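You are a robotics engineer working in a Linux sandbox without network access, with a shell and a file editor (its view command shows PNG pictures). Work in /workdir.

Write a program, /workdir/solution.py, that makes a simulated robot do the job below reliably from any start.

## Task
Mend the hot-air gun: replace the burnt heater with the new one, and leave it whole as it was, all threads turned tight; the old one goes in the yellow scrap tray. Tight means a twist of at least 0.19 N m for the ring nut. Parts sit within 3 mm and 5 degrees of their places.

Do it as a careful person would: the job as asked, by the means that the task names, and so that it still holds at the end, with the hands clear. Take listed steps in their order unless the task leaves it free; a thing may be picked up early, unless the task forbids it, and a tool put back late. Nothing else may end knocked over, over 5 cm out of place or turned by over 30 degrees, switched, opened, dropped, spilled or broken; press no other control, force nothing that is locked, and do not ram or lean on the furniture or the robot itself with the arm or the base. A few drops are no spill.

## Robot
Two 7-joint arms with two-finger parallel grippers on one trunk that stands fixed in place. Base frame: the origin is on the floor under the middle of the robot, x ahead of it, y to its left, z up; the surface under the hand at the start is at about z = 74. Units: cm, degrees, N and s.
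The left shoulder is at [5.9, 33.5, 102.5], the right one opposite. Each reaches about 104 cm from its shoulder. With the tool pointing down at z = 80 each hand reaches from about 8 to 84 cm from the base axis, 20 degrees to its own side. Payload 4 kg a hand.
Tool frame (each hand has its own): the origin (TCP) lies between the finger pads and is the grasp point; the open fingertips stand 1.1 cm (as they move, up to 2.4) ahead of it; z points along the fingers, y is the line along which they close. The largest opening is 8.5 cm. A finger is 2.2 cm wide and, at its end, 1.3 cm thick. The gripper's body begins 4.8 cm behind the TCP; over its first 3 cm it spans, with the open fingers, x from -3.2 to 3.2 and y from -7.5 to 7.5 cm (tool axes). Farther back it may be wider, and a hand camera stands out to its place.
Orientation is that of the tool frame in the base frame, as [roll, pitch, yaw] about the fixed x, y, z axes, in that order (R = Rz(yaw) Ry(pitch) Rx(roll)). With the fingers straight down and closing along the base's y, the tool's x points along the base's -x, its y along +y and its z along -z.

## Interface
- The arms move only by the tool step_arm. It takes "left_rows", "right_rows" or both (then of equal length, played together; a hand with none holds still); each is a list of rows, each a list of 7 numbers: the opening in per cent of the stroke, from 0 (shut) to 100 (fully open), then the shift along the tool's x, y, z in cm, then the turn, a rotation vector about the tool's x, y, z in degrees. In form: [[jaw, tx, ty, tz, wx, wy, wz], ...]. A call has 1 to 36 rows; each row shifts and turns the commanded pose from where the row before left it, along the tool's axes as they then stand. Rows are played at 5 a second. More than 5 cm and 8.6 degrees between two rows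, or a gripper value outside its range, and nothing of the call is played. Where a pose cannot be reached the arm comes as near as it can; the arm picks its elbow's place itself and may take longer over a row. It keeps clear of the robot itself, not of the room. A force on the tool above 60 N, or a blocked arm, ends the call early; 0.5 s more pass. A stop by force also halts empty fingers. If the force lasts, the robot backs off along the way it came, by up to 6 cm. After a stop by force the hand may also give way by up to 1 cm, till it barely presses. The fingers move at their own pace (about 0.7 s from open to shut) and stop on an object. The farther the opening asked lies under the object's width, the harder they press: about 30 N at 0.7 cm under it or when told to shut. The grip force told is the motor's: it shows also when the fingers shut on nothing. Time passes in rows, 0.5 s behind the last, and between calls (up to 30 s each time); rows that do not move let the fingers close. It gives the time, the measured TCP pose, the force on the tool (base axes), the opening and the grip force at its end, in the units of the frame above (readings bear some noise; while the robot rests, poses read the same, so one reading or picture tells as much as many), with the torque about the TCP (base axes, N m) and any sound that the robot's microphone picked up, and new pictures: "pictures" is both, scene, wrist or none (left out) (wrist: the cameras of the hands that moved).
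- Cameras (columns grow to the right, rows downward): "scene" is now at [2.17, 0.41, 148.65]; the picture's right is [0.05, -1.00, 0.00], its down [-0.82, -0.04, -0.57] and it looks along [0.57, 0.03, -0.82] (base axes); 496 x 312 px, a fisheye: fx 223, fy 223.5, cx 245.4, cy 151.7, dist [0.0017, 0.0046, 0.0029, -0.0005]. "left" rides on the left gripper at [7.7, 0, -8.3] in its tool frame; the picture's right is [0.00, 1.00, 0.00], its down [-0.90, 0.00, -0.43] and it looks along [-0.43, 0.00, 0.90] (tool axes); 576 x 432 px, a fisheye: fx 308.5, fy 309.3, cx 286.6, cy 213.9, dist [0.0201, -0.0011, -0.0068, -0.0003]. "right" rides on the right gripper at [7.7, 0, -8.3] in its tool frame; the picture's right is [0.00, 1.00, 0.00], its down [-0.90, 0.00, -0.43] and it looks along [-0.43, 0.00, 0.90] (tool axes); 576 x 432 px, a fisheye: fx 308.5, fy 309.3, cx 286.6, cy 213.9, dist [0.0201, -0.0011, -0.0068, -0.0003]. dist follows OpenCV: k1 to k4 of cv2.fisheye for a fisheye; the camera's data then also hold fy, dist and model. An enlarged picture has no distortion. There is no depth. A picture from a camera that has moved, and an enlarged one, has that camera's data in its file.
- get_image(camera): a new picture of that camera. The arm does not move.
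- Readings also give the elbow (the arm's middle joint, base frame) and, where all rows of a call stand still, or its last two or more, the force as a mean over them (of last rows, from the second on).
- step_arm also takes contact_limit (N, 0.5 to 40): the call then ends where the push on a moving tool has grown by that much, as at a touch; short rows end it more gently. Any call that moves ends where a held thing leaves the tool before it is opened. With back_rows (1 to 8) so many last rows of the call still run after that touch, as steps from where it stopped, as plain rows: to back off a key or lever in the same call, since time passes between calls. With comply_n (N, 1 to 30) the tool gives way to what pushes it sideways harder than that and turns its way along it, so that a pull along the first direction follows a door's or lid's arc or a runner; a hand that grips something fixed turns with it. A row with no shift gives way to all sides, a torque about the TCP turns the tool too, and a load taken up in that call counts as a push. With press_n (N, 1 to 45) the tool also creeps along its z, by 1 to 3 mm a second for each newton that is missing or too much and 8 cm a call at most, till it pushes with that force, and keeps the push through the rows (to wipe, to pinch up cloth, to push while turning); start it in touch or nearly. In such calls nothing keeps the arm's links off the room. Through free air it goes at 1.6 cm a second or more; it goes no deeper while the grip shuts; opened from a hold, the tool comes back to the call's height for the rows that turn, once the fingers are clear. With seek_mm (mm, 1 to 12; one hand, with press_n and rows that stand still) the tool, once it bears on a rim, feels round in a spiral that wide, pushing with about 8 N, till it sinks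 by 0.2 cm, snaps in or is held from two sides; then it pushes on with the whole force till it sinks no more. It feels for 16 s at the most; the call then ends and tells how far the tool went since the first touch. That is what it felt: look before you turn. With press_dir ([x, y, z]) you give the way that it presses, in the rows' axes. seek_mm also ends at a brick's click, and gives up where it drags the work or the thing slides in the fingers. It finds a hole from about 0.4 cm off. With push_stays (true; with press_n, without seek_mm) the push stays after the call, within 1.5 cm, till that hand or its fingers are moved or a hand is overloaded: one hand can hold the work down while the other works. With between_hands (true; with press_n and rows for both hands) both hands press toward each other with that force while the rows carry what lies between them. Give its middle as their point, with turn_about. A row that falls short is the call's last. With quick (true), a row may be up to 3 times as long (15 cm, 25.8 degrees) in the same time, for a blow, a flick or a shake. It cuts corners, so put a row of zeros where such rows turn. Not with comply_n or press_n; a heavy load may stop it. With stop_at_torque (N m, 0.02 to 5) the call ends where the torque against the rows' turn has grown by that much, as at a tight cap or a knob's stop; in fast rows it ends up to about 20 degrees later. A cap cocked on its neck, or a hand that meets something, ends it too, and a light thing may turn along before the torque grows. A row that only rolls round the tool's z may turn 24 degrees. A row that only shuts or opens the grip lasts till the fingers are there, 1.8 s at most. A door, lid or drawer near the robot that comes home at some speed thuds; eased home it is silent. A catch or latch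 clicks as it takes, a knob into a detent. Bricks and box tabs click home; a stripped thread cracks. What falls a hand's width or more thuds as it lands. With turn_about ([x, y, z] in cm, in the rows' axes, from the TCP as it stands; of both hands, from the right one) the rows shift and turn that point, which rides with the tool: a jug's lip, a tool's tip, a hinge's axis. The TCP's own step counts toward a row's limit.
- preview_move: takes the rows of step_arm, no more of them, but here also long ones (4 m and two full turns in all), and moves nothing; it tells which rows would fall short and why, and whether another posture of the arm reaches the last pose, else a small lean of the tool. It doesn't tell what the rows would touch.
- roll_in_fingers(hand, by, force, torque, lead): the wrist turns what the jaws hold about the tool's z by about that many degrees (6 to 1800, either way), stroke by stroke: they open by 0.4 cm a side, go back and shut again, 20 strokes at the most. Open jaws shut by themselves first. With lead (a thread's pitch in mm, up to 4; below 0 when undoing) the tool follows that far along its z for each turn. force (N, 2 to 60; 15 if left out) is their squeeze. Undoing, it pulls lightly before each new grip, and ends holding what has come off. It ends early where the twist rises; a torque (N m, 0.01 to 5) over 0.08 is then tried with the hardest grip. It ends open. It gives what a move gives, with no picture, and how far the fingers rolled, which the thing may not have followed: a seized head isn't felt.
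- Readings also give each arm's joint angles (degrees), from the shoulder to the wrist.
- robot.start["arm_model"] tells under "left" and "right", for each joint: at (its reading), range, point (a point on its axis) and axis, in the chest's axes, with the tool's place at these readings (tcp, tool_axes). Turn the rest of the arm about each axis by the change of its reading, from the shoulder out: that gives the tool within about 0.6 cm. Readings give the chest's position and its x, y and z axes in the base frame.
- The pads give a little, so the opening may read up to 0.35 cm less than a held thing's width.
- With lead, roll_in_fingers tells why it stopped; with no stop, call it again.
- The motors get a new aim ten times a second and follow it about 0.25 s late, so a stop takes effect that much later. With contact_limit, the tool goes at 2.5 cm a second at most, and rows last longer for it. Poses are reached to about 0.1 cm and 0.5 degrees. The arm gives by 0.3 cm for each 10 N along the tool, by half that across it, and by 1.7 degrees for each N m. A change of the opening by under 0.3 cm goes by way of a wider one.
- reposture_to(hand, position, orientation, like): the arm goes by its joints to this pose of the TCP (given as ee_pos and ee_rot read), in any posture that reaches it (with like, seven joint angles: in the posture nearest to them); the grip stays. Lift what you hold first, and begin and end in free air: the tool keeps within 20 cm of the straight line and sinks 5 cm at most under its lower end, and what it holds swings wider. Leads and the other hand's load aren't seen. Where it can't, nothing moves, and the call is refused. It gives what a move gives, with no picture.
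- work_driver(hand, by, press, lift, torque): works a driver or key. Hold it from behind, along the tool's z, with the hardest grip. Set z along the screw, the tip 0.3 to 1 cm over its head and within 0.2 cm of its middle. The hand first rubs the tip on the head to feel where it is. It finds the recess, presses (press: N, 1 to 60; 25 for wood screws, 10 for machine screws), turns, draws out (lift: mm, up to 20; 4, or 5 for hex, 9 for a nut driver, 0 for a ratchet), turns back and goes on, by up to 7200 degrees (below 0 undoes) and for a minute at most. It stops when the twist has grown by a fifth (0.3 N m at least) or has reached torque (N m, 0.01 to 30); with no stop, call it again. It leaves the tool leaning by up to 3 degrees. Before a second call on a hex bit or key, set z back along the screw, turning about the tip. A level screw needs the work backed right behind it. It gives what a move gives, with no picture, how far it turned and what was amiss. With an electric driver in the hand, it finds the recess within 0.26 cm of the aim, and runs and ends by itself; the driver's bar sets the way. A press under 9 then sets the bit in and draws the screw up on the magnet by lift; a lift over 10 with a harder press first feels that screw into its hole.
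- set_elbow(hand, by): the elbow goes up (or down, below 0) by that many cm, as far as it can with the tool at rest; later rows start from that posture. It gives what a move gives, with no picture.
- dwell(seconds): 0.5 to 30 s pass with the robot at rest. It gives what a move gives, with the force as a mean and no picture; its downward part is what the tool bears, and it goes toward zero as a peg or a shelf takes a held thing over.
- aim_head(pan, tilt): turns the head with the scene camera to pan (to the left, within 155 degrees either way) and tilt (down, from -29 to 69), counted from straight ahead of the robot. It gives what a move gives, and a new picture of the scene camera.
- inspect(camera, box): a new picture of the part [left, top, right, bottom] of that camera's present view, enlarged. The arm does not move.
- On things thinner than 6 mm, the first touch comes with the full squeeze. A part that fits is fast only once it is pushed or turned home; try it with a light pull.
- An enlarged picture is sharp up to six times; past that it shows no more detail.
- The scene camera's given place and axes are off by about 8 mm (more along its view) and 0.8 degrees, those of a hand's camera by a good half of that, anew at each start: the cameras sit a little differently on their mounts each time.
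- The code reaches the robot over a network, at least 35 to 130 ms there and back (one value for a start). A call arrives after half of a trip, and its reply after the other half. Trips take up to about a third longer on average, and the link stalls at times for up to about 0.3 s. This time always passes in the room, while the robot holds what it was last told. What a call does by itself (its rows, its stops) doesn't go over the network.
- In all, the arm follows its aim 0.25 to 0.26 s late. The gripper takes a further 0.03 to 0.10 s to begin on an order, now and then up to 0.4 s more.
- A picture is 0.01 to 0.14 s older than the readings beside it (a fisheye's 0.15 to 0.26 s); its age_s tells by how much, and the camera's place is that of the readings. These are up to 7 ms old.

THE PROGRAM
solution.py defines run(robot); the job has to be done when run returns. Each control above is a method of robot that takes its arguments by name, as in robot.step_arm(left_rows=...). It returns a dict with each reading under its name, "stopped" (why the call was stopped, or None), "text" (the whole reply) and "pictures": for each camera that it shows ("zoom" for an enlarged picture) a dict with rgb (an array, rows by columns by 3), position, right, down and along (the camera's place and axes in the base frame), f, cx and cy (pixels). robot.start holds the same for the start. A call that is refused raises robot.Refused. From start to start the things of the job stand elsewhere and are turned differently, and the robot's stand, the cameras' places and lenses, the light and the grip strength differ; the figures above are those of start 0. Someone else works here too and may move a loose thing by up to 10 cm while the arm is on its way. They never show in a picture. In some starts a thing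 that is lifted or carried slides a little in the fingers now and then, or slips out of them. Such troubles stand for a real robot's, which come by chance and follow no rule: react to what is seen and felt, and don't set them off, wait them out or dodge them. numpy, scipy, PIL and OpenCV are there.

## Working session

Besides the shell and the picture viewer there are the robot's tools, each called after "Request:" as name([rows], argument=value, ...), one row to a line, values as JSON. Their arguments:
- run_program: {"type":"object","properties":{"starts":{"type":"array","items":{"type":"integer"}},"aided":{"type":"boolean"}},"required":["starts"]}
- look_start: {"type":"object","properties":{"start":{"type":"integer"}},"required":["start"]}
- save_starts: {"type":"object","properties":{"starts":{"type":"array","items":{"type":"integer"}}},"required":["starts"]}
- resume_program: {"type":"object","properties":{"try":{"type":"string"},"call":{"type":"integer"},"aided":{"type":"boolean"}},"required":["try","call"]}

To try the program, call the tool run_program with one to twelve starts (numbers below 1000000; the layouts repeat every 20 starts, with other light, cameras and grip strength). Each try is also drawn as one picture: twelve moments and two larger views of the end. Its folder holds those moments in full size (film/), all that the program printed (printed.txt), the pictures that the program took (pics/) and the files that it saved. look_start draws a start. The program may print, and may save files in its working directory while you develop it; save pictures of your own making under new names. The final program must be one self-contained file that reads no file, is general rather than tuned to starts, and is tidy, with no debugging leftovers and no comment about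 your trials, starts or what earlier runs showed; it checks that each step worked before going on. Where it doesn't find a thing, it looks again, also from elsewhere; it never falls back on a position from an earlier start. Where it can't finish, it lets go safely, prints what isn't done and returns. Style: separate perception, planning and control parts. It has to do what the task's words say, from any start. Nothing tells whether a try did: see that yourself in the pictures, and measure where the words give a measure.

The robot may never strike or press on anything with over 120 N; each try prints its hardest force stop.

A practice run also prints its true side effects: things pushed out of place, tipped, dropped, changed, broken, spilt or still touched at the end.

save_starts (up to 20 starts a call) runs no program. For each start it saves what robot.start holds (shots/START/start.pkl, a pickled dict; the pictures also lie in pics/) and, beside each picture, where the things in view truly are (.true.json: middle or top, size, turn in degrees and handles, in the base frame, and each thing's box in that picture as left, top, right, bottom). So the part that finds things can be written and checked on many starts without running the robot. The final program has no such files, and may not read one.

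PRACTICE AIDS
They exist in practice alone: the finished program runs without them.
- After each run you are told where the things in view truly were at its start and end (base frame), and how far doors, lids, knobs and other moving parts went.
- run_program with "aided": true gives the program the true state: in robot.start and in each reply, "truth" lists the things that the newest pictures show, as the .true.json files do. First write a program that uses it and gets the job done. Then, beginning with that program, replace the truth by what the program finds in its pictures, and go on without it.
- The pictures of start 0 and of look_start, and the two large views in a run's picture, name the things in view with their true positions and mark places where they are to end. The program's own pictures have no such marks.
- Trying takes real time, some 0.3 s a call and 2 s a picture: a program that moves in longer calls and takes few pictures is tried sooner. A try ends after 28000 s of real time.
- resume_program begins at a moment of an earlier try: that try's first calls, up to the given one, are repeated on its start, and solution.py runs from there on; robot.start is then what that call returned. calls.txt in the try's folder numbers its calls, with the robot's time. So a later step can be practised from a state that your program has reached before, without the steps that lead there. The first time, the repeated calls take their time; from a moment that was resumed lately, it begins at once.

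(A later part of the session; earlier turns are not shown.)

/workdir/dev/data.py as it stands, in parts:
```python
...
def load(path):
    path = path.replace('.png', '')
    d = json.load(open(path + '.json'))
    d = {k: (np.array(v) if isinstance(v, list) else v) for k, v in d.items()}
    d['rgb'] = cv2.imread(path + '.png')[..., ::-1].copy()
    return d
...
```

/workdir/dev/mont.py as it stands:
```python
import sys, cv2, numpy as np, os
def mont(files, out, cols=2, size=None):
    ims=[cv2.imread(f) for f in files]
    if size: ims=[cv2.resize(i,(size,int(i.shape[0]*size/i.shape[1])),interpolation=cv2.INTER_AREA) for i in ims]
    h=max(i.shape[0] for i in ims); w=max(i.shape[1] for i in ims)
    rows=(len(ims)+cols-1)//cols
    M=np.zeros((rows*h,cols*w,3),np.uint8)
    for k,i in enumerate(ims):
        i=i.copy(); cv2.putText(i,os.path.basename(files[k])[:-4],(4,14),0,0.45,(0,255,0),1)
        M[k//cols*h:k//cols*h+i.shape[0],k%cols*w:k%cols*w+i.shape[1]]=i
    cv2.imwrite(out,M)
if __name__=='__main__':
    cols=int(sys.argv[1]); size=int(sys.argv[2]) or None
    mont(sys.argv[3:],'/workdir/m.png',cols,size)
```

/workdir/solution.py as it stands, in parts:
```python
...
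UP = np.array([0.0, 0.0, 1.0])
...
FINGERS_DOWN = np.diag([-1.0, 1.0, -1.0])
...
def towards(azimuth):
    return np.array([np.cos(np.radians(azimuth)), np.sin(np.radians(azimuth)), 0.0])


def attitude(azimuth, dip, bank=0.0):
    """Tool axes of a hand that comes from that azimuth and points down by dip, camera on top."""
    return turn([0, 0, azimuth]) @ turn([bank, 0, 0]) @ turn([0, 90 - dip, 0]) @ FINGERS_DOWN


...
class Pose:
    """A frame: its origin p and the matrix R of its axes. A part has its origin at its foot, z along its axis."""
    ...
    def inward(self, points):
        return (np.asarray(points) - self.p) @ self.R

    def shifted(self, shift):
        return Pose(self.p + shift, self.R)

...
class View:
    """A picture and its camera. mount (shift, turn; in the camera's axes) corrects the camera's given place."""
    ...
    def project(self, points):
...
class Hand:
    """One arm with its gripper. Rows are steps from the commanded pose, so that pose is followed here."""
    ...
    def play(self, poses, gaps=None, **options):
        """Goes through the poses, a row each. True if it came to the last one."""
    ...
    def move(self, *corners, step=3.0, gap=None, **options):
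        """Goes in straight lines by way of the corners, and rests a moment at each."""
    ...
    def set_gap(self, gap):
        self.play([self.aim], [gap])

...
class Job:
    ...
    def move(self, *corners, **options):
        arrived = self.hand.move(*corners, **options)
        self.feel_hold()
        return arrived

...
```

```bash
cd /workdir && cat dev/hooks.py dev/lib.py dev/logs.py dev/pic.py dev/t_leaf.py dev/t_plan.py; ls runs; ls runs/017_start18 | head -20
```

```text
# ---- development hooks
np.set_printoptions(precision=2, suppress=True, linewidth=200)
_TRUTH = {}
_LAST = {}
def _name(shape, pose):
    if shape in (HEATER, SEATED_HEATER):
        c = pose.along(3.9); d = lambda n: np.linalg.norm(c - _TRUTH[n]['centre']) if n in _TRUTH else 99
        return min(('new heater', 'burnt heater'), key=d), 3.9
    return {id(BARREL): ('steel barrel', 3.85), id(HOOD): ('mica hood', 3.1), id(NECK): ('hot-air gun handle', -6.6)}.get(id(shape), ('?', 0))
class _Spy:
    def __init__(s, robot): s.r = robot; s.start = robot.start; s.Refused = robot.Refused; s.n = 0; s.t = 0
    def __getattr__(s, name):
        def call(**kw):
            r = getattr(s.r, name)(**kw); s.n += 1; s.t = r.get('t', s.t); s.last = r
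            if r.get('truth'):
                _TRUTH.clear(); _TRUTH.update({t['name']: t for t in r['truth']})
                for k, t in _TRUTH.items():
                    p = np.array(t.get('centre', t.get('top', [0, 0, 0])))
                    held = _J and _J.part and _J.part.name.split()[-1] in k + (' barrel' if k in ('ring nut', 'air nozzle') else '')
                    if k in _LAST and np.linalg.norm(p - _LAST[k]) > 0.9 and not held and k not in ('ring nut', 'air nozzle'): _log('   *moved', k, _LAST[k], '->', p, t.get('tilt'))
                    _LAST[k] = p
                    if held: del _LAST[k]
            extra = [l for l in r['text'].split('\n') if not l.startswith(('t:', 'left_', 'right_', 'chest', 'head pan', 'truth', 'left joints allow', 'right joints allow')) and l.strip()]
            if extra and name in ('step_arm', 'preview_move', 'set_elbow', 'dwell', 'reposture_to'):
                e = ' '.join(extra).replace('(left hand): ', '').replace('; the commanded pose is now the measured one', '').replace('the force on the tool changed by as much as', 'contact').replace('stopped in ', '').replace(" was asked; the commanded pose now lies on the row's line, as far along as the tool got", '')
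                if 'every row' not in e: _log(f'   !{name} {e[:230]}', r.get('left_ee_pos', ''), r.get('left_force', ''), r.get('left_opening', ''))
            return r
        return call
def _log(*a): print(f'[{_S.n} {_S.t:.0f}]', *a)
def _err(shape, pose):
    name, h = _name(shape, pose); t = _TRUTH.get(name)
    return f"{name} err {pose.along(h) - t['centre']} tilt {pose.lean:.1f}/{t.get('tilt')}" if t and 'centre' in t else f'{name} at {pose.p} lean {pose.lean:.1f}'
def _wrap(cls, name, after):
    f = getattr(cls, name)
    def g(self, *a, **k):
        r = f(self, *a, **k); after(self, r, *a, **k); return r
    setattr(cls, name, g)
def _spy(name, after):
    f = globals()[name]
    def g(*a, **k):
        r = f(*a, **k); after(r, *a, **k); return r
    globals()[name] = g
_spy('sight_upright', lambda s, view, shape, foot, *a, **k: _log('  see', _err(shape, s.pose), f'q {s.quality:.2f} off {s.pose.p - foot}'))
_spy('sight_held', lambda s, view, tool, part, held: _log('  held', _err(part.shape, s.pose), f'q {s.quality:.2f} grip {(tool.inverse() @ s.pose).along(part.grip)} slid {(tool.inverse() @ s.pose).p - held.p}'))
_spy('fuse', lambda p, a, b: _log('    fused', _err(a.shape, p), f'q2 {b.quality:.2f} by {p.p - a.pose.p}'))
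for _n in ('ribs_row', 'hood_is_down', 'tray_is_filled'): _spy(_n, lambda r, *a, _n=_n: _log('  ', _n, r))
_spy('find_tray', lambda s, *a: _log('  tray', s and (s.pose.p, round(bearing(s.pose.R[:, 0])), round(s.quality, 2)), _TRUTH.get('scrap yellow', {}).get('top')))
def _state(self, n, r): _log(n, r if r is not None else '', self.hand.pose.p, attitude_angles(self.hand.pose.R).round(), 'q', np.round(self.hand.reply['left_joint angles']), 'elbow', self.hand.elbow.round())
for _n in ('take', 'park', 'fit', 'discard', 'undo_nut', 'do_up_nut', 'pick_up'):
    if hasattr(Job, _n): _wrap(Job, _n, lambda self, r, *a, _n=_n, **k: _state(self, _n, r))
for _n in ('lower', 'nut_height'): _wrap(Job, _n, lambda self, r, *a, _n=_n, **k: _log(_n, round(r, 2)))
_wrap(Job, 'leave_nut', lambda self, r: None)
_ln = Job.leave_nut
def _leave(self): _log('twist', self.hand.torque[2]); _ln(self)
Job.leave_nut = _leave
_wrap(Job, 'survey', lambda self, r: _log('survey mount', self.cameras.mount, 'neck', self.bench.neck, 'head', self.cameras.head_mount, 'leaflet', self.bench.leaflet and (self.bench.leaflet.inward(self.bench.centre)[0].round(1), round(bearing(self.bench.leaflet.R[:, 0]))), 'usual', self.usual, 'swing', self.swing, 'spots', len(self.bench.spots), sum(s[2] < self.bench.level - 0.5 for s in self.bench.spots)))
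_J = None
_wrap(Job, '__init__', lambda self, r, *a: globals().update(_J=self))
_wd = Job.withdraw
def _withdraw(self):
    _wd(self)
    if 'Stopped' in _BUF.getvalue():
        _S.get_image(camera='scene'); _log('end', {k: (t.get('centre'), t.get('tilt')) for k, t in _TRUTH.items()})
        for v in self.overviews(): pass
Job.withdraw = _withdraw
_run = run
def run(robot):
    global _S, _BUF
    import io, contextlib, traceback, sys
    _S = _Spy(robot); _BUF = buf = io.StringIO()
    with contextlib.redirect_stdout(buf):
        try: _run(_S)
        except Exception: print(traceback.format_exc())
    open('log.txt', 'w').write(buf.getvalue())
    print('\n'.join(l[:160] for l in buf.getvalue().strip().split('\n') if not l.startswith('['))[-300:])
import sys, glob; sys.path.insert(0, '/workdir/dev')
from data import *
for _f in sorted(glob.glob('/workdir/src/*.py')): exec(compile(open(_f).read(), _f, 'exec'))
np.set_printoptions(precision=2, suppress=True, linewidth=160)
def draw(s, size=None, pose=None):
    im = s.view.rgb[..., ::-1].copy()
    pts, px, n = s.outline(pose or s.pose)
    for u, v in px: cv2.circle(im, (int(round(u*16)), int(round(v*16))), 16, (0, 0, 255), -1, cv2.LINE_AA, 4)
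    if hasattr(s, 'edges') and pose is None:
        for (u, v), m in zip(s.edges, s.misses(s.pose)):
            if abs(m) < 0.035: cv2.circle(im, (int(round(u*16)), int(round(v*16))), 16, (0, 255, 0), -1, cv2.LINE_AA, 4)
    cv2.putText(im, f'{s.quality:.2f}', (5, 20), 0, 0.7, (0, 255, 0), 2)
    return im
def sheet(ims, cols, size, out='/workdir/m.png'):
    ims = [cv2.resize(i, (size, int(i.shape[0]*size/i.shape[1])), interpolation=cv2.INTER_AREA) for i in ims]
    h = max(i.shape[0] for i in ims); M = np.zeros((h*((len(ims)+cols-1)//cols), size*cols, 3), np.uint8)
    for k, i in enumerate(ims): M[k//cols*h:k//cols*h+i.shape[0], k%cols*size:(k%cols+1)*size] = i
    cv2.imwrite(out, M)
from lib import *
import re, pickle
def nums(s): return np.array([float(x) for x in re.findall(r'-?\d+\.?\d*', s)])
class Run:
    """pairs the log's sightings with their pictures"""
    def __init__(s, d):
        s.d = d; s.log = open(d + '/log.txt').read().split('\n'); s.st = int(d.split('start')[1])
        calls = [l.split()[-1] for l in open(d + '/calls.txt')]
        zooms = sorted(glob.glob(d + '/pics/*_zoom.png')); s.zoom = dict(zip([i + 1 for i, c in enumerate(calls) if c == 'inspect'], zooms))
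        l = [l for l in s.log if 'survey mount' in l][0]; s.mount = nums(l.split('mount')[1])[:6]; s.neck = nums(l.split('neck')[1])[:3]
        s.rig = Pose([7.7, 0, -8.3], Rotation.from_matrix(np.array([[0, 1, 0], [-0.9026, 0, -0.4305], [-0.4305, 0, 0.9026]]).T).as_matrix())
        st = pickle.load(open(f'/workdir/shots/{s.st % 20}/start.pkl', 'rb'))
        s.rig = Pose(st['left_ee_pos'], Rotation.from_euler('xyz', st['left_ee_rot'], degrees=True).as_matrix()).inverse() @ View(st['pictures']['left']).given
    def lines(s, key):
        return [(int(l[1:].split()[0]), l) for l in s.log if key in l]
    def view(s, n): return View(load(s.zoom[n]), s.mount)
    def tool(s, v): return v.given @ s.rig.inverse()
import sys, glob, subprocess
def pics(d):
    calls = [l.split()[-1] for l in open(d + '/calls.txt')]
    files = sorted(f for f in glob.glob(d + '/pics/*.png') if not f.split('/')[-1].startswith('000'))
    return dict(zip([i + 1 for i, c in enumerate(calls) if c in ('inspect', 'get_image', 'aim_head')], files))
if __name__ == '__main__':
    from mont import mont
    files = []
    for a in sys.argv[3:]:
        d, ns = a.split(':'); P = pics('/workdir/runs/' + d)
        files += [P[int(n)] for n in ns.split(',')]
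    mont(files, '/workdir/m.png', int(sys.argv[1]), int(sys.argv[2]))
from lib import *
import re
ims=[]
for d in sorted(glob.glob('/workdir/runs/015_*')):
    st=int(d.split('start')[1]); T=things(st); G=np.array([*T['ring nut']['centre'][:2], 74.9])
    for f in sorted(glob.glob(d+'/pics/*_left.png'))[1:3]:
        v=View(load(f)); mat,leaf=find_mat_and_leaflet(v,G)
        print(st, f[-12:], None if leaf is None else (leaf.p-G, bearing(leaf.R[:,0])), None if mat is None else (mat-G[:2]).round(1).tolist())
        im=v.rgb[...,::-1].copy()
        if leaf is not None:
            for t in np.arange(-40,0.1,2): cv2.circle(im, tuple(int(a) for a in v.project(leaf.outward([0,t,0]))),2,(0,0,255),-1)
        ims.append(im)
sheet(ims,4,450)
from lib import *
import pickle, time
def bench_for(st, leaf=15.6):
    T = things(st); G = np.array([*T['ring nut']['centre'][:2], 88.6]); t = T['scrap yellow']
    b = Bench(G); b.mat = (G[:2] + np.array([[-14.5, -19.5], [12.6, -19.5], [12.6, 19.5], [-14.5, 19.5]])).astype(np.float32)
    b.leaflet = Pose(b.centre + [leaf, 0, 0], turn([0, 0, 180])); b.tray = Pose([*t['top'][:2], 74.9], turn([0, 0, t['yaw']]))
    b.rack = np.array([*T['new heater']['centre'][:2], 75.3]); b.places = {NEW_ELEMENT: Pose(b.rack), OLD_ELEMENT: Pose(G - 1.8 * UP), MICA_HOOD: Pose(G), BARREL_SET: Pose(G)}
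    _ib = globals()['is_bare']; import lib; lib.is_bare = lambda v, p: True; b.spots = lib.plan_spots(b, [0]); lib.is_bare = _ib
    return b
if __name__ == '__main__':
  reach = Reach(pickle.load(open('/workdir/shots/0/start.pkl', 'rb')), 'left')
  print(reach.shoulder, reach.upper, reach.fore, reach.hand)
  for st in range(20):
    b = bench_for(st); t0 = time.time()
    try: sw = plan_swing(b, reach)
    except Failure as e: sw = str(e)
    az = plan_usual_azimuth(b, reach)
    held = side_grasp(OLD_ELEMENT, b.neck - 1.8 * UP, az); held = backed(held, 0.6).inverse() @ b.places[OLD_ELEMENT]
    keep = b.places; b.places = {NEW_ELEMENT: keep[NEW_ELEMENT]}
    lay = plan_laying(b, reach, OLD_ELEMENT, held); t1 = time.time(); b.places = keep
    later = [(side_grasp(NEW_ELEMENT, b.rack, az), 4.3), (backed(side_grasp(NEW_ELEMENT, b.rack, az)), 4.3)] + [(l, 2.6) for l in lay[:1]]
    out = []
    for part in (BARREL_SET, MICA_HOOD):
        try:
            foot, a = plan_parking(b, reach, part, az, later); b.places[part] = Pose(foot)
            out.append(f'{(foot - b.centre)[:2]} {a} {np.array(grasp_merit(b, reach, part, foot, a, b.balls(but=[part])))}')
        except Failure as e: out.append(str(e))
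    del b.places[OLD_ELEMENT]
    lay = plan_laying(b, reach, OLD_ELEMENT, held)
    print(st, b.neck[:2], sw, az, ' | '.join(out), 'lay', lay and (attitude_angles(lay[0].R).round(), round(reach.ease(lay[0]))), f'{t1-t0:.1f} {time.time()-t1:.1f}')
002_start1
003_start0
004_start0
005_start0
006_start0
007_start0
008_start0
009_start0
010_start0
011_start0
012_start1
012_start3
012_start4
013_start0
013_start12
013_start14
013_start15
013_start18
013_start19
013_start2
013_start4
013_start5
013_start7
013_start8
013_start9
014_start0
015_start0
015_start18
015_start4
015_start5
016_start18
017_start1016
017_start103
017_start13
017_start17
017_start18
017_start19
017_start2
017_start21
017_start26
017_start29
017_start34
017_start7
calls.txt
film
film.png
log.txt
pics
printed.txt
solution.py
```

```bash
cd /workdir && for s in 21 7; do echo == $s; cut -c1-210 runs/017_start$s/log.txt | grep -v 'see \|fused\|held ' | head -70; done
```

```text
== 21
[18 27] nut_height -0.82
[18 27]   tray (array([ 39.53, -15.43,  75.05]), 90, 0.76) [39.7, -15.3, 75.3]
[18 27]   tray (array([ 39.96, -15.36,  74.97]), 90, 0.95) [39.7, -15.3, 75.3]
[19 27] survey mount [-0.32  0.35 -0.76  0.26  0.77 -0.43] neck [48.3  -2.59 88.67] head [ 0.21 -0.52 -0.71  0.07  0.08  0.32] leaflet (np.float64(19.7), -173) usual 85 swing (60, 96) spots 544 76
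[87 222] twist -0.01
[90 227] undo_nut  [48.94  4.92 92.  ] [85. 20. -0.] q [-28.  58. -44. 104. -50.  46. 136.] elbow [ 37.  50. 125.]
[95 235] take  [48.19 -2.62 93.31] [85. 20.  0.] q [-21.  58. -47. 104. -57.  39. 136.] elbow [ 39.  46. 125.]
[98 237]    ribs_row 267.75029036004645
[98 237]    ribs_row 267.37091319052985
[100 240]    hood_is_down True
[102 241]    *moved heat shield ring [48.3 -2.5 89.3] -> [48.2 -2.6 98.3] 0
[105 245]    *moved heat shield ring [48.2 -2.6 98.3] -> [49.7  7.8 78.5] 0
[107 249]    *moved heat shield ring [49.6  7.9 78.5] -> [49.6  7.9 75.6] 0
[107 249]    !step_arm row 9 contact [49.54, 7.77, 79.61] [-0.3, 0.0, -0.2] 2.63
[108 250] lower -0.06
[111 253] park  [50.25 14.37 81.99] [85. 20.  0.] q [-35.  70. -36.  97. -41.  54. 142.] elbow [ 38.  56. 117.]
[116 261] take  [48.42 -2.47 93.1 ] [85. 20.  0.] q [-21.  59. -48. 104. -56.  38. 136.] elbow [ 39.  47. 125.]
[123 273]    !step_arm row 8 contact [51.24, 13.86, 79.4] [-0.3, 0.1, 0.6] 2.11
[124 274] lower -0.1
[127 277] park  [51.84 20.43 81.78] [85. 20.  0.] q [-39.  71. -34.  90. -35.  62. 139.] elbow [ 37.  58. 117.]
[132 285] take  [48.33 -1.89 93.13] [85. 20.  0.] q [-22.  59. -48. 104. -55.  38. 135.] elbow [ 39.  47. 125.]
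[136 287]    !preview_move left hand would fall short: row 6 (row 6: the arm would meet the other arm; short by 0.4 cm and 2.0 degrees; another posture of the arm reaches the last pose)   
[137 287]    !preview_move left hand would fall short: row 6 (row 6: the arm would meet the other arm; short by 0.7 cm and 3.0 degrees; another posture of the arm reaches the last pose)   
[138 287]    !preview_move left hand would fall short: row 6, 7 (row 6: the arm would meet the other arm; short by 1.1 cm and 5.0 degrees; another posture of the arm reaches the last pose)   
[143 300]   tray (array([ 39.62, -15.17,  74.97]), 90, 1.0) [39.7, -15.3, 75.3]
[145 308]    !step_arm row 11 contact [39.7, -14.32, 77.87] [0.7, 0.5, 0.9] 1.65
[146 309] lower 0.6
[149 313]    tray_is_filled True
[149 313] discard  [ 39.65 -14.4   92.03] [270. 100.   0.] q [  69.   39.   31.   79.  -30.   62. -121.] elbow [ 17.   8. 135.]
[156 329] take  [40.3   9.57 81.42] [85. 20.  0.] q [-42.  76. -48. 117. -38.  30. 147.] elbow [ 36.  60. 113.]
[163 339]    !step_arm row 10 contact [48.22, -2.42, 92.91] [0.5, 0.5, 1.0] 1.64
[164 339] lower -0.09
[168 342] fit True [48.81  4.09 95.32] [85. 20. -0.] q [-32.  58. -52. 104. -43.  43. 126.] elbow [ 36.  52. 125.]
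[172 351] take  [51.16 13.67 79.33] [85. 20.  0.] q [-37.  76. -42.  94. -32.  49. 136.] elbow [ 38.  58. 113.]
[179 361]    !step_arm row 5 contact [47.96, -2.83, 99.02] [-0.2, -0.7, -0.8] 2.12
[180 361] lower 5.96
[185 369]    !step_arm row 21 contact [48.17, -2.8, 93.02] [0.1, -0.7, 0.5] 2.12
[186 370] lower -0.09
[190 373] fit True [48.73  3.73 95.41] [85. 20. -0.] q [-31.  58. -52. 104. -44.  43. 126.] elbow [ 36.  52. 126.]
[194 382] take  [49.54  7.81 79.65] [85. 20.  0.] q [-32.  77. -44.  99. -37.  41. 139.] elbow [ 40.  56. 112.]
[196 383]    *moved heat shield ring [49.6  7.9 75.6] -> [49.5  7.9 78.6] 0
[197 387]    *moved heat shield ring [49.5  7.9 78.6] -> [48.1 -2.7 97.4] 0
[201 394]    !step_arm row 22 contact [48.06, -2.71, 93.4] [0.2, -0.2, 0.0] 2.64
[202 395] lower -0.06
[205 398]    *moved heat shield ring [48.1 -2.7 97.4] -> [48.3 -2.6 89.3] 0
[206 398] fit True [48.66  3.87 95.79] [85. 20. -0.] q [-32.  58. -53. 104. -43.  43. 126.] elbow [ 35.  52. 126.]
[268 565]    !step_arm row 5 the torque grew by the amount asked [48.13, -2.69, 89.38] [0.7, 0.6, 0.6] 4.23
[271 567] twist 0.48
[274 572] do_up_nut  [48.82  4.8  92.04] [84. 20. -0.] q [-38.  73. -67. 104. -14.  34. 106.] elbow [ 37.  59. 115.]
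[276 573] nut_height -0.83
The gun is mended.
== 7
[18 27] nut_height -0.85
[18 27]   tray (array([56.79,  3.  , 74.99]), 105, 0.54) [56.9, 2.9, 75.3]
[18 27]   tray (array([56.93,  2.89, 74.97]), 103, 0.67) [56.9, 2.9, 75.3]
[19 27] survey mount [ 0.01  0.4   0.49  0.5   0.28 -0.43] neck [48.38  2.57 88.67] head [ 0.04 -0.48 -0.37 -0.03  0.2  -0.05] leaflet (np.float64(23.0), -178) usual 88 swing (48, 98) spots 544 76
[69 184] twist 0.02
[72 189] undo_nut  [48.71  9.99 92.11] [88. 20. -0.] q [-36.  57. -43. 107. -49.  48. 138.] elbow [ 34.  54. 125.]
[77 196] take  [48.31  2.53 93.28] [88. 20. -0.] q [-29.  58. -48. 108. -55.  39. 138.] elbow [ 37.  51. 125.]
[80 198]    ribs_row 266.70266990291265
[80 198]    ribs_row 266.5242603550296
[82 201]    *moved heat shield ring [48.3  2.5 89.3] -> [48.1  2.6 97.8] 0
[82 201]    hood_is_down True
[86 207]    *moved heat shield ring [48.2  2.6 98.3] -> [49.8 13.3 78.6] 0
[89 211]    *moved heat shield ring [49.8 13.2 78.6] -> [49.9 13.  75.6] 0
[89 211]    !step_arm row 10 contact [49.97, 13.05, 79.56] [-0.2, -0.4, 1.1] 2.67
[90 212] lower -0.17
[93 214] park  [50.08 19.68 82.1 ] [88. 20. -0.] q [-42.  70. -36.  97. -37.  55. 141.] elbow [ 35.  60. 117.]
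[98 224] take  [48.46  2.39 93.08] [88. 20.  0.] q [-29.  58. -49. 108. -54.  38. 137.] elbow [ 37.  51. 125.]
[105 236]    !step_arm row 8 contact [57.43, 15.79, 79.39] [0.1, -0.9, 0.7] 2.16
[106 236] lower -0.16
[109 240] park  [57.51 22.39 81.66] [88. 20. -0.] q [-38.  74. -35.  80. -33.  66. 133.] elbow [ 37.  58. 115.]
[114 249] take  [48.52  3.29 93.11] [88. 20.  0.] q [-30.  59. -49. 108. -52.  39. 136.] elbow [ 37.  52. 125.]
[121 258]   tray (array([57.04,  2.8 , 74.98]), 105, 0.73) [56.9, 2.9, 75.3]
[123 267]    !step_arm row 11 contact [58.31, -0.14, 78.85] [-0.4, 0.5, 0.9] 1.69
[124 268] lower 0.76
[127 271]    tray_is_filled True
[127 271] discard  [58.28 -0.11 92.91] [103.  90.  10.] q [29. 55.  0. 41. -7. 91. 48.] elbow [ 36.  17. 127.]
[134 283] take  [40.15 14.74 81.41] [88. 20. -0.] q [-48.  73. -43. 119. -40.  35. 152.] elbow [ 33.  63. 115.]
[141 293]    !step_arm row 9 contact [48.32, 2.74, 92.91] [-0.6, 0.0, 0.6] 1.64
[142 294] lower -0.12
[146 297] fit True [48.61  9.43 95.56] [88. 20. -0.] q [-38.  55. -49. 107. -46.  47. 131.] elbow [ 32.  55. 127.]
[150 306] take  [57.6  15.68 79.17] [88. 20. -0.] q [-34.  77. -39.  83. -34.  56. 134.] elbow [ 40.  56. 112.]
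[157 316]    !step_arm row 5 contact [48.51, 2.15, 98.83] [0.1, 0.5, 0.5] 2.14
[158 317] lower 5.9
[163 324]    !step_arm row 19 contact [48.41, 2.39, 92.84] [-0.1, -0.1, 0.6] 2.14
[164 325] lower -0.13
[168 328] fit True [48.55  8.88 95.27] [88. 20. -0.] q [-37.  55. -49. 107. -46.  46. 131.] elbow [ 33.  55. 127.]
[172 338] take  [50.14 13.11 79.6 ] [88. 20. -0.] q [-38.  75. -41. 100. -37.  44. 141.] elbow [ 38.  58. 114.]
[173 339]    *moved heat shield ring [50.1 13.  75.6] -> [50.  13.2 78.6] 0
[175 343]    *moved heat shield ring [50.  13.2 78.6] -> [48.8  2.4 97.5] 0
[179 350]    !step_arm row 22 contact [48.54, 2.53, 93.32] [-0.8, 0.8, 0.6] 2.66
[180 351] lower -0.13
[183 354]    *moved heat shield ring [48.8  2.4 97.5] -> [48.3  2.5 89.3] 0
[184 354] fit True [48.88  9.17 95.63] [88. 20. -0.] q [-37.  55. -49. 106. -46.  47. 130.] elbow [ 33.  54. 127.]
[230 492]    !step_arm row 5 the torque grew by the amount asked [48.37, 2.54, 89.33] [-0.1, -1.0, -0.5] 4.33
[233 497]    !step_arm row 2 the torque grew by the amount asked [48.35, 2.5, 89.25] [-0.9, -0.3, 0.8] 4.33
[236 502]    !step_arm row 2 the torque grew by the amount asked [48.34, 2.57, 89.41] [-1.1, -1.7, 0.0] 4.23
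[239 506]    !step_arm row 2 the torque grew by the amount asked [48.43, 2.64, 89.32] [-1.3, -0.2, 0.6] 4.26
[241 508] twist 0.51
[244 512] do_up_nut  [48.7   9.82 92.1 ] [88. 20. -0.] q [-42.  65. -58. 106. -31.  39. 122.] elbow [ 34.  59. 121.]
[246 513] nut_height -0.88
The gun is mended.
```

```bash
cd /workdir && cut -c1-230 runs/017_start18/log.txt | sed -n '1,200p' | grep -v 'see \|fused\|held ' | head -50; cat shots/18/pics/000_scene.true.json | python3 -c "
import json,sys
d=json.load(sys.stdin)
for t in (d if isinstance(d,list) else d.get('things',d)): print({k:v for k,v in t.items() if k!='box'})"
```

```text
[18 26] nut_height -0.78
[18 26]   tray (array([49.49,  8.86, 74.85]), 1, 0.98) [49.7, 9.1, 75.3]
[18 26]   tray (array([50.08,  8.91, 74.91]), 1, 0.95) [49.7, 9.1, 75.3]
[19 26] survey mount [-0.02 -0.13  0.52  0.57 -0.08 -0.05] neck [48.34 -2.49 88.62] head [ 0.11 -0.86  1.47  1.07  0.12 -0.39] leaflet (np.float64(15.4), 174) usual 85 swing (56, 96) spots 526 76
[81 195] twist -0.02
[84 199] undo_nut  [48.86  5.04 92.12] [85. 20. -0.] q [-13.  50. -18. 105. -68.  64. 149.] elbow [ 37.  41. 130.]
[89 206] take  [48.2  -2.53 93.29] [85. 20. -0.] q [ -6.  49. -22. 105. -75.  57. 148.] elbow [ 37.  37. 130.]
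[92 208]    ribs_row 266.8333333333333
[92 208]    ribs_row 266.504
[94 210]    hood_is_down True
[96 211]    *moved heat shield ring [48.3 -2.5 89.3] -> [48.4 -2.5 98.2] 0
[99 218]    *moved heat shield ring [48.4 -2.5 98.2] -> [49.7 21.4 77.7] 0
[101 222]    *moved heat shield ring [49.7 21.4 77.7] -> [49.7 21.5 74.7] 0
[101 222]    !step_arm row 9 contact [49.71, 21.42, 78.7] [-0.1, 0.0, 0.5] 2.63
[102 223] lower -0.05
[105 226] park  [50.41 27.97 80.96] [85. 20.  0.] q [-33.  67.  -9.  87. -47.  80. 153.] elbow [ 38.  54. 119.]
[110 235] take  [48.52 -2.45 93.05] [85. 20.  0.] q [ -7.  50. -23. 104. -73.  56. 146.] elbow [ 38.  37. 130.]
[117 250]    !step_arm row 8 contact [41.02, 21.49, 78.39] [-0.3, 0.0, 0.6] 2.16
[118 251] lower -0.15
[121 254] park  [41.73 28.11 80.8 ] [85. 20.  0.] q [-44.  65. -18. 102. -38.  69. 157.] elbow [ 33.  60. 120.]
[126 263] take  [48.38 -1.74 93.11] [85. 20.  0.] q [-15.  53. -34. 104. -66.  49. 143.] elbow [ 38.  42. 128.]
[133 273]   tray (array([49.88,  9.16, 74.88]), 2, 1.0) [49.7, 9.1, 75.3]
[135 281]    !step_arm row 10 contact [52.01, 9.27, 77.91] [-0.1, 0.5, 0.7] 1.66
[136 282] lower 0.75
[139 286]    tray_is_filled True
[139 286] discard  [51.96  9.1  91.97] [181. 100.   0.] q [ 36.  42.  22.  72. -18.  79. -14.] elbow [ 29.  17. 134.]
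[145 297]    !step_arm row 10 contact [40.66, 12.17, 82.34] [0.0, 0.8, 1.3] 4.34
[150 304]    !step_arm row 11 contact [40.08, 12.13, 82.38] [-0.4, 0.0, 1.3] 4.34
[155 310]    !step_arm row 11 contact [40.15, 12.09, 82.38] [0.0, 0.1, 1.9] 4.34
[160 316]    !step_arm row 11 contact [40.18, 12.11, 82.38] [-0.2, -0.6, 1.7] 4.34
[165 322]    !step_arm row 11 contact [40.21, 12.01, 82.38] [0.7, -1.1, 0.6] 4.34
Stopped: the new heater could not be gripped. Not done: fit the new heater; put the mica hood back; put the barrel back; turn the ring nut tight.
[171 328] end {'new heater': ([40.3, 9.5, 79.2], 0), 'mica hood': ([41.0, 21.4, 77.1], 0), 'steel barrel': ([49.7, 21.5, 77.8], 0), 'air nozzle': ([49.7, 21.5, 82.4], 0), 'ring nut': ([49.6, 21.5, 75.3], 0), 'burnt heater': ([49.9
{'name': 'new heater', 'centre': [40.3, 9.5, 79.2], 'size': [1.7, 1.7, 7.8], 'yaw': -90.0, 'tilt': 0, 'foot_top_z': [75.3, 83.1]}
{'name': 'steel barrel', 'centre': [48.3, -2.5, 92.4], 'size': [3.2, 3.2, 7.7], 'yaw': -90.0, 'tilt': 0, 'foot_top_z': [88.6, 96.3]}
{'name': 'air nozzle', 'centre': [48.3, -2.5, 97.0], 'size': [2.7, 2.7, 3.6], 'yaw': -90.0, 'tilt': 0, 'foot_top_z': [95.2, 98.8]}
{'name': 'ring nut', 'centre': [48.3, -2.5, 89.0], 'size': [4.3, 4.3, 2.7], 'yaw': -90.0, 'tilt': 0, 'foot_top_z': [87.6, 90.3]}
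{'name': 'scrap yellow', 'top': [49.7, 9.1, 75.3], 'size': [11.4, 6.4], 'yaw': -178.0}
{'name': 'hot-air gun handle', 'centre': [48.3, -2.5, 82.0], 'size': [5.6, 3.9, 13.2], 'yaw': -90.0, 'tilt': 0, 'foot_top_z': [75.4, 88.6]}
{'name': 'hot-air gun board', 'centre': [47.3, -2.5, 76.5], 'size': [40.0, 28.0, 5.1], 'yaw': -90.0, 'tilt': 0, 'foot_top_z': [74.0, 79.1]}
```

```bash
cd /workdir && cat > dev/probe_hand.py <<'EOF'

def run(robot):
    np.set_printoptions(precision=2, suppress=True, linewidth=200)
    T = {t['name']: t for t in robot.start['truth']}
    top = np.array([*T['air nozzle']['centre'][:2], T['air nozzle']['foot_top_z'][1]])
    hand, idle = Hand(robot, 'left'), Hand(robot, 'right')
    idle.move(Pose([32, -38, 123], FINGERS_DOWN))
    R = attitude(85, 0)
    hand.move(Pose(top + [0, 5, 16], attitude(85, 30)), gap=4.3)
    out = []
    for y, z in [(0, -6), (0, -7.5), (0, -9), (0, -10.5), (0, -12), (0, -14), (0, -17), (0, -20), (-3, -9), (-5, -9), (-7.5, -10), (-7.5, -8), (3, -9), (5, -9), (7.5, -10)]:
        over = Pose(top - R @ np.array([-8.5, y, z]), R)
        hand.move(over)
        hand.move(over.shifted(-8.5 * UP), step=0.4, contact_limit=2.5)
        out.append(f'{(y, z)} -> {hand.pose.inward(top)} {bool(hand.reply["stopped"])}')
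        hand.move(over)
    print('\n'.join(out))
EOF
cat src/*.py dev/probe_hand.py > solution.py
```

```text
(no output)
```

Request:
run_program(starts=[18], aided=true)

```text
start 18: the program ran to its end; ended at 103 s after 47 calls; force stops 0; side effects: none; picture: runs/018_start18/film.png
truly, at the start (base frame, cm): new heater middle [40.3, 9.5, 79.2], turned -90.0 degrees; steel barrel middle [48.3, -2.5, 92.4], turned -90.0 degrees; air nozzle middle [48.3, -2.5, 97.0], turned -90.0 degrees; ring nut middle [48.3, -2.5, 89.0], turned -90.0 degrees; scrap yellow top [49.7, 9.1, 75.3], turned -178.0 degrees; hot-air gun handle middle [48.3, -2.5, 82.0], turned -90.0 degrees; hot-air gun board middle [47.3, -2.5, 76.5], turned -90.0 degrees
truly, at the end (base frame, cm): new heater middle [40.3, 9.5, 79.2], turned -90.0 degrees; steel barrel middle [48.3, -2.5, 92.4], turned -90.0 degrees; air nozzle middle [48.3, -2.5, 97.0], turned -90.0 degrees; ring nut middle [48.3, -2.5, 89.0], turned -90.0 degrees; scrap yellow top [49.7, 9.1, 75.3], turned -178.0 degrees; hot-air gun handle middle [48.3, -2.5, 82.0], turned -90.0 degrees; hot-air gun board middle [47.3, -2.5, 76.5], turned -90.0 degrees; yellow scrap tray middle [49.7, 9.1, 76.1], turned -178.0 degrees; hot-air gun leaflet middle [75.7, 18.1, 87.3], turned -97.0 degrees
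(0, -6) -> [-1.2  -0.06 -5.9 ] True
(0, -7.5) -> [-3.54 -0.02 -7.56] True
(0, -9) -> [-5.31  0.1  -8.88] True
(0, -10.5) -> [ -5.32   0.05 -10.58] True
(0, -12) -> [ -5.29  -0.   -11.95] True
(0, -14) -> [ -4.43  -0.07 -14.06] True
(0, -17) -> [ -3.9   -0.17 -17.01] True
(0, -20) -> [ -3.78   0.5  -20.47] True
(-3, -9) -> [-3.19 -2.95 -8.92] True
(-5, -9) -> [-0.04 -4.91 -9.1 ] False
(-7.5, -10) -> [ -0.1   -7.43 -10.08] False
(-7.5, -8) -> [-0.06 -7.62 -8.03] False
(3, -9) -> [-3.18  2.91 -8.97] True
(5, -9) -> [-0.04  5.27 -8.94] False
(7.5, -10) -> [  0.05   7.74 -10.07] False
```

```bash
cd /workdir && cut -c1-200 runs/017_start17/log.txt | sed -n '1,75p'; grep -l "hood_is_down False" runs/*/log.txt; grep -h "moved mica" runs/01[3-7]*/log.txt | head
```

```text
[4 4]   see steel barrel err [-0.41  0.4   0.99] tilt 0.7/0 q 0.80 off [-0.82 -0.12  0.84]
[7 13]   see steel barrel err [-0.11 -0.41 -0.22] tilt 0.1/0 q 0.97 off [ 0.28 -0.78 -1.21]
[9 18]   see steel barrel err [ 0.34 -0.11 -0.22] tilt 0.2/0 q 0.95 off [0.44 0.28 0.01]
[12 21]   see steel barrel err [ 0.35  0.44 -0.16] tilt 0.3/0 q 0.93 off [0.25 0.71 0.06]
[15 27]   see steel barrel err [ 0.33 -0.37 -0.09] tilt 0.5/0 q 0.96 off [ 0.14 -0.37  0.11]
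[17 29]   see steel barrel err [ 0.38 -0.49  0.07] tilt 0.7/0 q 0.91 off [ 0.16 -0.41  0.24]
[18 29] nut_height -0.78
[18 29]   tray (array([45.71,  6.58, 74.99]), 167, 1.0) [45.8, 6.8, 75.3]
[18 29]   tray (array([46.01,  6.95, 75.02]), 167, 0.88) [45.8, 6.8, 75.3]
[19 29]   see new heater err [-0.18  0.09  0.09] tilt 0.1/0 q 0.34 off [-0.1   0.12  0.02]
[20 29]   see new heater err [ 19.09 -13.22   0.66] tilt 0.1/0 q 0.00 off [-1.31  1.13  0.59]
[21 29]   see new heater err [33.06 -8.41  0.42] tilt 0.2/0 q 0.16 off [-0.09  0.15  0.35]
[24 41]   see new heater err [-0.01 -0.02  0.29] tilt 0.3/0 q 0.94 off [-0.07 -0.    0.21]
[24 41] survey mount [ 0.47  0.2  -0.42 -0.26 -0.03 -0.65] neck [58.3   2.55 88.68] head [ 0.25 -0.21  0.61 -0.33 -0.05  0.72] leaflet (np.float64(25.6), -165) usual 88 swing (60, 110) spots 544 76
[74 212] twist 0.01
[77 216] undo_nut  [58.44 10.01 92.05] [88. 20. -0.] q [-37.  73. -62.  86. -16.  48. 106.] elbow [ 38.  58. 115.]
[79 218]   see steel barrel err [-0.03  0.09  0.08] tilt 0.5/0 q 0.96 off [-0.05  0.01 -0.04]
[80 218]     fused steel barrel err [-0.02  0.05  0.06] tilt 0.3/0 q2 0.73 by [ 0.01 -0.01 -0.03]
[82 224] take  [58.35  2.56 93.27] [88. 20. -0.] q [-30.  72. -64.  87. -18.  40. 104.] elbow [ 40.  54. 116.]
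[85 226]    ribs_row 274.0496760259179
[85 226]    ribs_row 273.25621414913957
[87 229]    hood_is_down False
[88 234] lower -0.63
[89 236]    *moved burnt heater [58.3  2.5 90.7] -> [58.1  2.3 98.5] 0
[89 236]    *moved hot-air gun handle [58.3  2.5 82. ] -> [58.1  2.2 89.8] 0
[90 236]    hood_is_down False
[91 241]    *moved hot-air gun handle [58.1  2.2 89.8] -> [58.3  2.5 82. ] 0
[91 241] lower -0.56
[92 244]    *moved hot-air gun handle [58.3  2.5 82. ] -> [58.2  2.3 89.7] 0
[93 244]    hood_is_down False
[94 247]    *moved hot-air gun handle [58.2  2.3 89.7] -> [58.2  2.5 85.5] 1
[94 247]    !step_arm row 14 contact [58.2, 2.6, 96.81] [0.0, -1.1, -0.7] 2.67
[95 248] lower 2.41
[96 250]    *moved hot-air gun handle [58.3  2.5 85.5] -> [58.2  2.2 89.5] 0
[97 250]    hood_is_down False
[98 254]    *moved hot-air gun handle [58.2  2.2 89.5] -> [58.3  2.4 85.5] 0
[98 254]    !step_arm row 15 contact [58.36, 2.46, 96.84] [-0.6, 0.6, -0.7] 2.67
[99 254] lower 2.43
[100 256]    *moved hot-air gun handle [58.3  2.5 85.5] -> [58.2  2.6 89.7] 0
[101 256]    hood_is_down False
[102 261]    *moved hot-air gun handle [58.2  2.6 89.7] -> [58.3  2.5 82. ] 0
[102 261] lower -0.62
[103 264]    *moved hot-air gun handle [58.3  2.5 82. ] -> [58.3  2.6 89.5] 0
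[104 264]    hood_is_down False
[105 269]    *moved hot-air gun handle [58.3  2.6 89.5] -> [58.3  2.5 82. ] 0
[105 269] lower -0.47
Stopped: the mica hood comes along with the barrel. Not done: take off the ring nut and the barrel; take off the mica hood; put the burnt heater in the scrap tray; fit the new heater; put the mica hoo
[106 273]    *moved hot-air gun handle [58.3  2.5 82. ] -> [60.7 12.6 81.8] 8
[106 273]    !step_arm stops so far: 1 row 17 the arm was blocked (hand on something outside) [61.98, 11.92, 91.83] [-0.2, -0.1, 1.2] 2.67
[107 274]    !step_arm stops so far: 1 [61.96, 11.9, 91.83] [-0.4, -0.3, 1.9] 2.67
[108 275]    !step_arm stops so far: 1 row 2 contact [61.99, 11.89, 91.85] [0.6, -0.4, 0.6] 2.67
[109 276]    !step_arm stops so far: 1 [61.97, 11.88, 91.82] [-0.9, 0.0, 0.5] 5.32
[110 277]    !step_arm stops so far: 1 [61.97, 11.88, 91.82] [-1.3, 0.2, 0.7] 5.32
[111 279]    !step_arm stops so far: 1 [61.9, 16.86, 92.54] [0.3, 0.4, -0.5] 5.32
[112 281]    !step_arm stops so far: 1 [55.36, 20.4, 110.59] [0.0, -0.7, -0.8] 5.32
[113 281] end {'new heater': ([50.3, 14.5, 79.2], 0), 'steel barrel': ([59.9, 13.1, 91.9], 0), 'air nozzle': ([59.9, 13.1, 96.5], 0), 'ring nut': ([59.9, 13.1, 89.1], 0), 'scrap yellow': (None, None),
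[114 283]    !step_arm stops so far: 1 [56.11, 11.65, 108.7] [0.3, -0.3, 0.0] 5.32
[116 286]    !step_arm stops so far: 1 [53.31, 6.53, 108.68] [-0.5, -0.7, 0.0] 5.32
[118 291]    !step_arm stops so far: 1 [57.31, 9.68, 108.67] [0.0, 0.0, 0.2] 5.32
runs/017_start17/log.txt
```

```bash
cd /workdir/dev && python3 pic.py 3 480 017_start17:83,85,87,90 017_start7:82 017_start21:100; ls /workdir/runs/017_start17/film; grep -h -B3 -A6 "mica hood" /workdir/runs/013_start*/log.txt | grep -i "stop\|fail\|nowhere" | head
```

```text
00_0s.png
01_18s.png
02_38s.png
03_58s.png
04_80s.png
05_100s.png
06_120s.png
07_147s.png
08_177s.png
09_215s.png
10_255s.png
11_291s.pnggrep: /workdir/runs/013_start*/log.txt: No such file or directory
```

View /workdir/m.png

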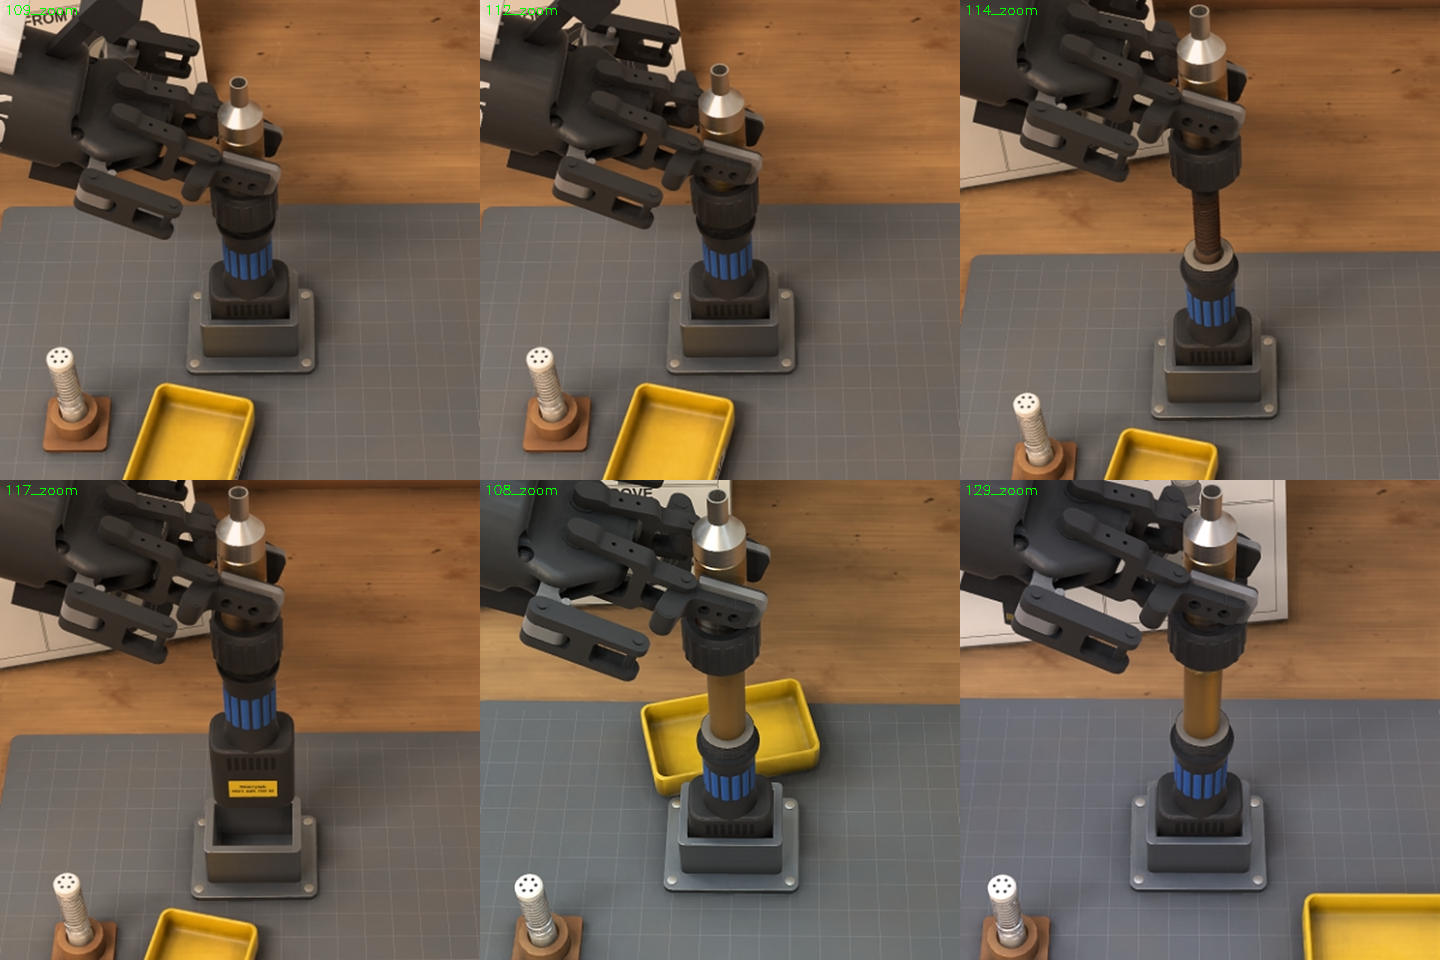

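```bash
cd /workdir && sed -n 76,88p runs/017_start17/calls.txt; grep -il "hood" runs/01[2-6]*/printed.txt | head -20; for d in runs/013_*; do echo $d $(tail -n 2 $d/printed.txt | cut -c1-150); done
cat > dev/exp_hood.py <<'EOF'

def run(robot):
    np.set_printoptions(precision=2, suppress=True, linewidth=200)
    hand = Hand(robot, 'left'); hand.gap = 1.9
    scene = robot.get_image(camera='scene')['pictures']['scene']
    neck = np.array([58.3, 2.5, 88.6])
    u, v = View(scene).project(neck + 3 * UP)
    def shot(tag):
        r = robot.inspect(camera='scene', box=[int(u - 30), int(v - 30), int(u + 30), int(v + 30)])
        T = {t['name']: t for t in r.get('truth', [])}
        print(tag, hand.pose.p, hand.force, hand.opening, [(k, T[k]['centre'], T[k]['tilt']) for k in ('mica hood', 'steel barrel', 'burnt heater') if k in T])
    start = hand.aim
    for h in (1.2, 2.5, 4, 5.5, 7, 8.4):
        hand.move(start.shifted(h * UP), step=0.4 if h < 2 else 1.0); shot(h)
    robot.dwell(seconds=3); shot('dwell')
    top = hand.aim
    hand.play([top.shifted(0.15 * towards(90 * k)) for k in range(8)] + [top, top]); shot('wiggle')
    hand.set_gap(2.5); hand.play([top] * 3); shot('loose')
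    hand.move(start.shifted(3 * UP), step=0.5, contact_limit=3); shot('down')
    hand.move(top, step=0.5); shot('up')
EOF
cat src/*.py dev/exp_hood.py > solution.py
```

```text
76 214.4 s step_arm
77 216.5 s step_arm
78 217.8 s step_arm
79 217.9 s inspect
80 218.4 s inspect
81 222.6 s step_arm
82 224.4 s step_arm
83 224.5 s inspect
84 226.1 s step_arm
85 226.3 s inspect
86 228.8 s step_arm
87 228.9 s inspect
88 233.7 s step_arm
runs/012_start1/printed.txt
runs/012_start3/printed.txt
runs/012_start4/printed.txt
runs/013_start0 [35.03, 52.96, 125.53] real 44.06241178512573
runs/013_start12 [33.29, 42.81, 133.24] real 50.83428931236267
runs/013_start14 [37.18, 53.21, 122.03] real 45.94973039627075
runs/013_start15 [33.31, 42.38, 133.16] real 51.387699127197266
runs/013_start18 [34.05, 41.16, 132.89] real 54.248435974121094
runs/013_start19 [37.85, 39.01, 129.21] real 53.22424817085266
runs/013_start2 [37.4, 54.06, 121.63] real 50.67273259162903
runs/013_start4 [39.48, 53.1, 117.94] real 53.968494176864624
runs/013_start5 [36.65, 41.49, 130.33] real 51.005035400390625
runs/013_start7 [32.0, 48.38, 131.61] real 44.109938859939575
runs/013_start8 [36.51, 44.6, 128.69] real 51.330527544021606
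runs/013_start9 [35.75, 40.71, 130.89] real 45.576998710632324
```

Request:
resume_program(try="017_start17", call=82, aided=true)

```text
start 17: the program ran to its end; ended at 243 s after 24 calls; force stops 0; side effects: none; picture: runs/019_start17/film.png
truly, at the start (base frame, cm): new heater middle [50.3, 14.5, 79.2], turned -90.0 degrees; steel barrel middle [58.3, 2.5, 92.4], turned -90.0 degrees; air nozzle middle [58.3, 2.5, 97.0], turned -90.0 degrees; ring nut middle [58.3, 2.5, 89.0], turned -90.0 degrees; scrap yellow top [45.8, 6.8, 75.3], turned -14.0 degrees; yellow scrap tray middle [45.8, 6.8, 76.1], turned -14.0 degrees; hot-air gun handle middle [58.3, 2.5, 82.0], turned -90.0 degrees
truly, at the end (base frame, cm): new heater middle [50.3, 14.5, 79.2], turned -90.0 degrees; steel barrel middle [58.3, 2.5, 92.4], turned -89.0 degrees; air nozzle middle [58.3, 2.5, 97.0], turned -89.0 degrees; ring nut middle [58.3, 2.5, 89.6], turned 34.0 degrees; scrap yellow top [45.8, 6.8, 75.3], turned -14.0 degrees; hot-air gun handle middle [58.3, 2.5, 82.0], turned -89.0 degrees; hot-air gun board middle [57.3, 2.5, 76.5], turned -90.0 degrees; yellow scrap tray middle [45.8, 6.8, 76.1], turned -14.0 degrees; hot-air gun leaflet middle [87.9, 29.0, 87.3], turned -77.0 degrees
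1.2 [58.2   2.48 94.38] [ 1.1  0.4 -0.8] 2.67 [('steel barrel', [58.2, 2.4, 93.6], 0)]
2.5 [58.34  2.45 95.71] [ 0.3 -0.2 -0.2] 2.67 [('steel barrel', [58.3, 2.3, 94.9], 0), ('burnt heater', [58.3, 2.4, 90.7], 0)]
4 [58.44  2.6  97.24] [ 0.5 -0.6 -0.3] 2.67 [('mica hood', [58.4, 2.5, 91.7], 0), ('steel barrel', [58.4, 2.5, 96.5], 0)]
5.5 [58.44  2.57 98.7 ] [-0.8 -0.1 -0.5] 2.67 [('mica hood', [58.4, 2.4, 91.7], 0), ('steel barrel', [58.4, 2.5, 97.9], 0)]
7 [ 58.29   2.41 100.25] [-0.2  0.  -1. ] 2.67 [('mica hood', [58.4, 2.4, 91.7], 0), ('steel barrel', [58.3, 2.3, 99.5], 0)]
8.4 [ 58.26   2.49 101.68] [ 0.1  0.4 -1.6] 2.67 [('mica hood', [58.4, 2.4, 91.7], 0), ('steel barrel', [58.3, 2.4, 100.9], 0)]
dwell [ 58.26   2.49 101.68] [ 0.1  0.4 -1.6] 2.67 [('mica hood', [58.4, 2.4, 91.7], 0), ('steel barrel', [58.3, 2.4, 100.9], 0)]
wiggle [ 58.37   2.57 101.69] [-0.1  0.3 -1.2] 2.67 [('mica hood', [58.4, 2.4, 91.7], 0), ('steel barrel', [58.4, 2.5, 100.9], 0)]
loose [ 58.34   2.55 101.6 ] [0.3 0.3 0. ] 2.5 [('steel barrel', [58.3, 2.5, 92.4], 0)]
down [58.29  2.45 97.71] [ 1.  -0.3  1.5] 2.51 [('steel barrel', [58.3, 2.5, 92.4], 0)]
up [ 58.46   2.51 101.65] [ 0.2 -1.2  0.4] 2.48 [('steel barrel', [58.3, 2.5, 92.4], 0)]
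```

```bash
cd /workdir && ls runs/019_start17/pics/*zoom.png | tail -12 && python3 -c "
import sys,glob; sys.path.insert(0,'dev')
from mont import mont
mont(sorted(glob.glob('runs/019_start17/pics/*zoom.png'))[-11:-3],'/workdir/m.png',4,380)"
```

```text
runs/019_start17/pics/113_zoom.png
runs/019_start17/pics/115_zoom.png
runs/019_start17/pics/117_zoom.png
runs/019_start17/pics/119_zoom.png
runs/019_start17/pics/121_zoom.png
runs/019_start17/pics/123_zoom.png
runs/019_start17/pics/126_zoom.png
runs/019_start17/pics/128_zoom.png
runs/019_start17/pics/131_zoom.png
runs/019_start17/pics/133_zoom.png
runs/019_start17/pics/135_zoom.png
```

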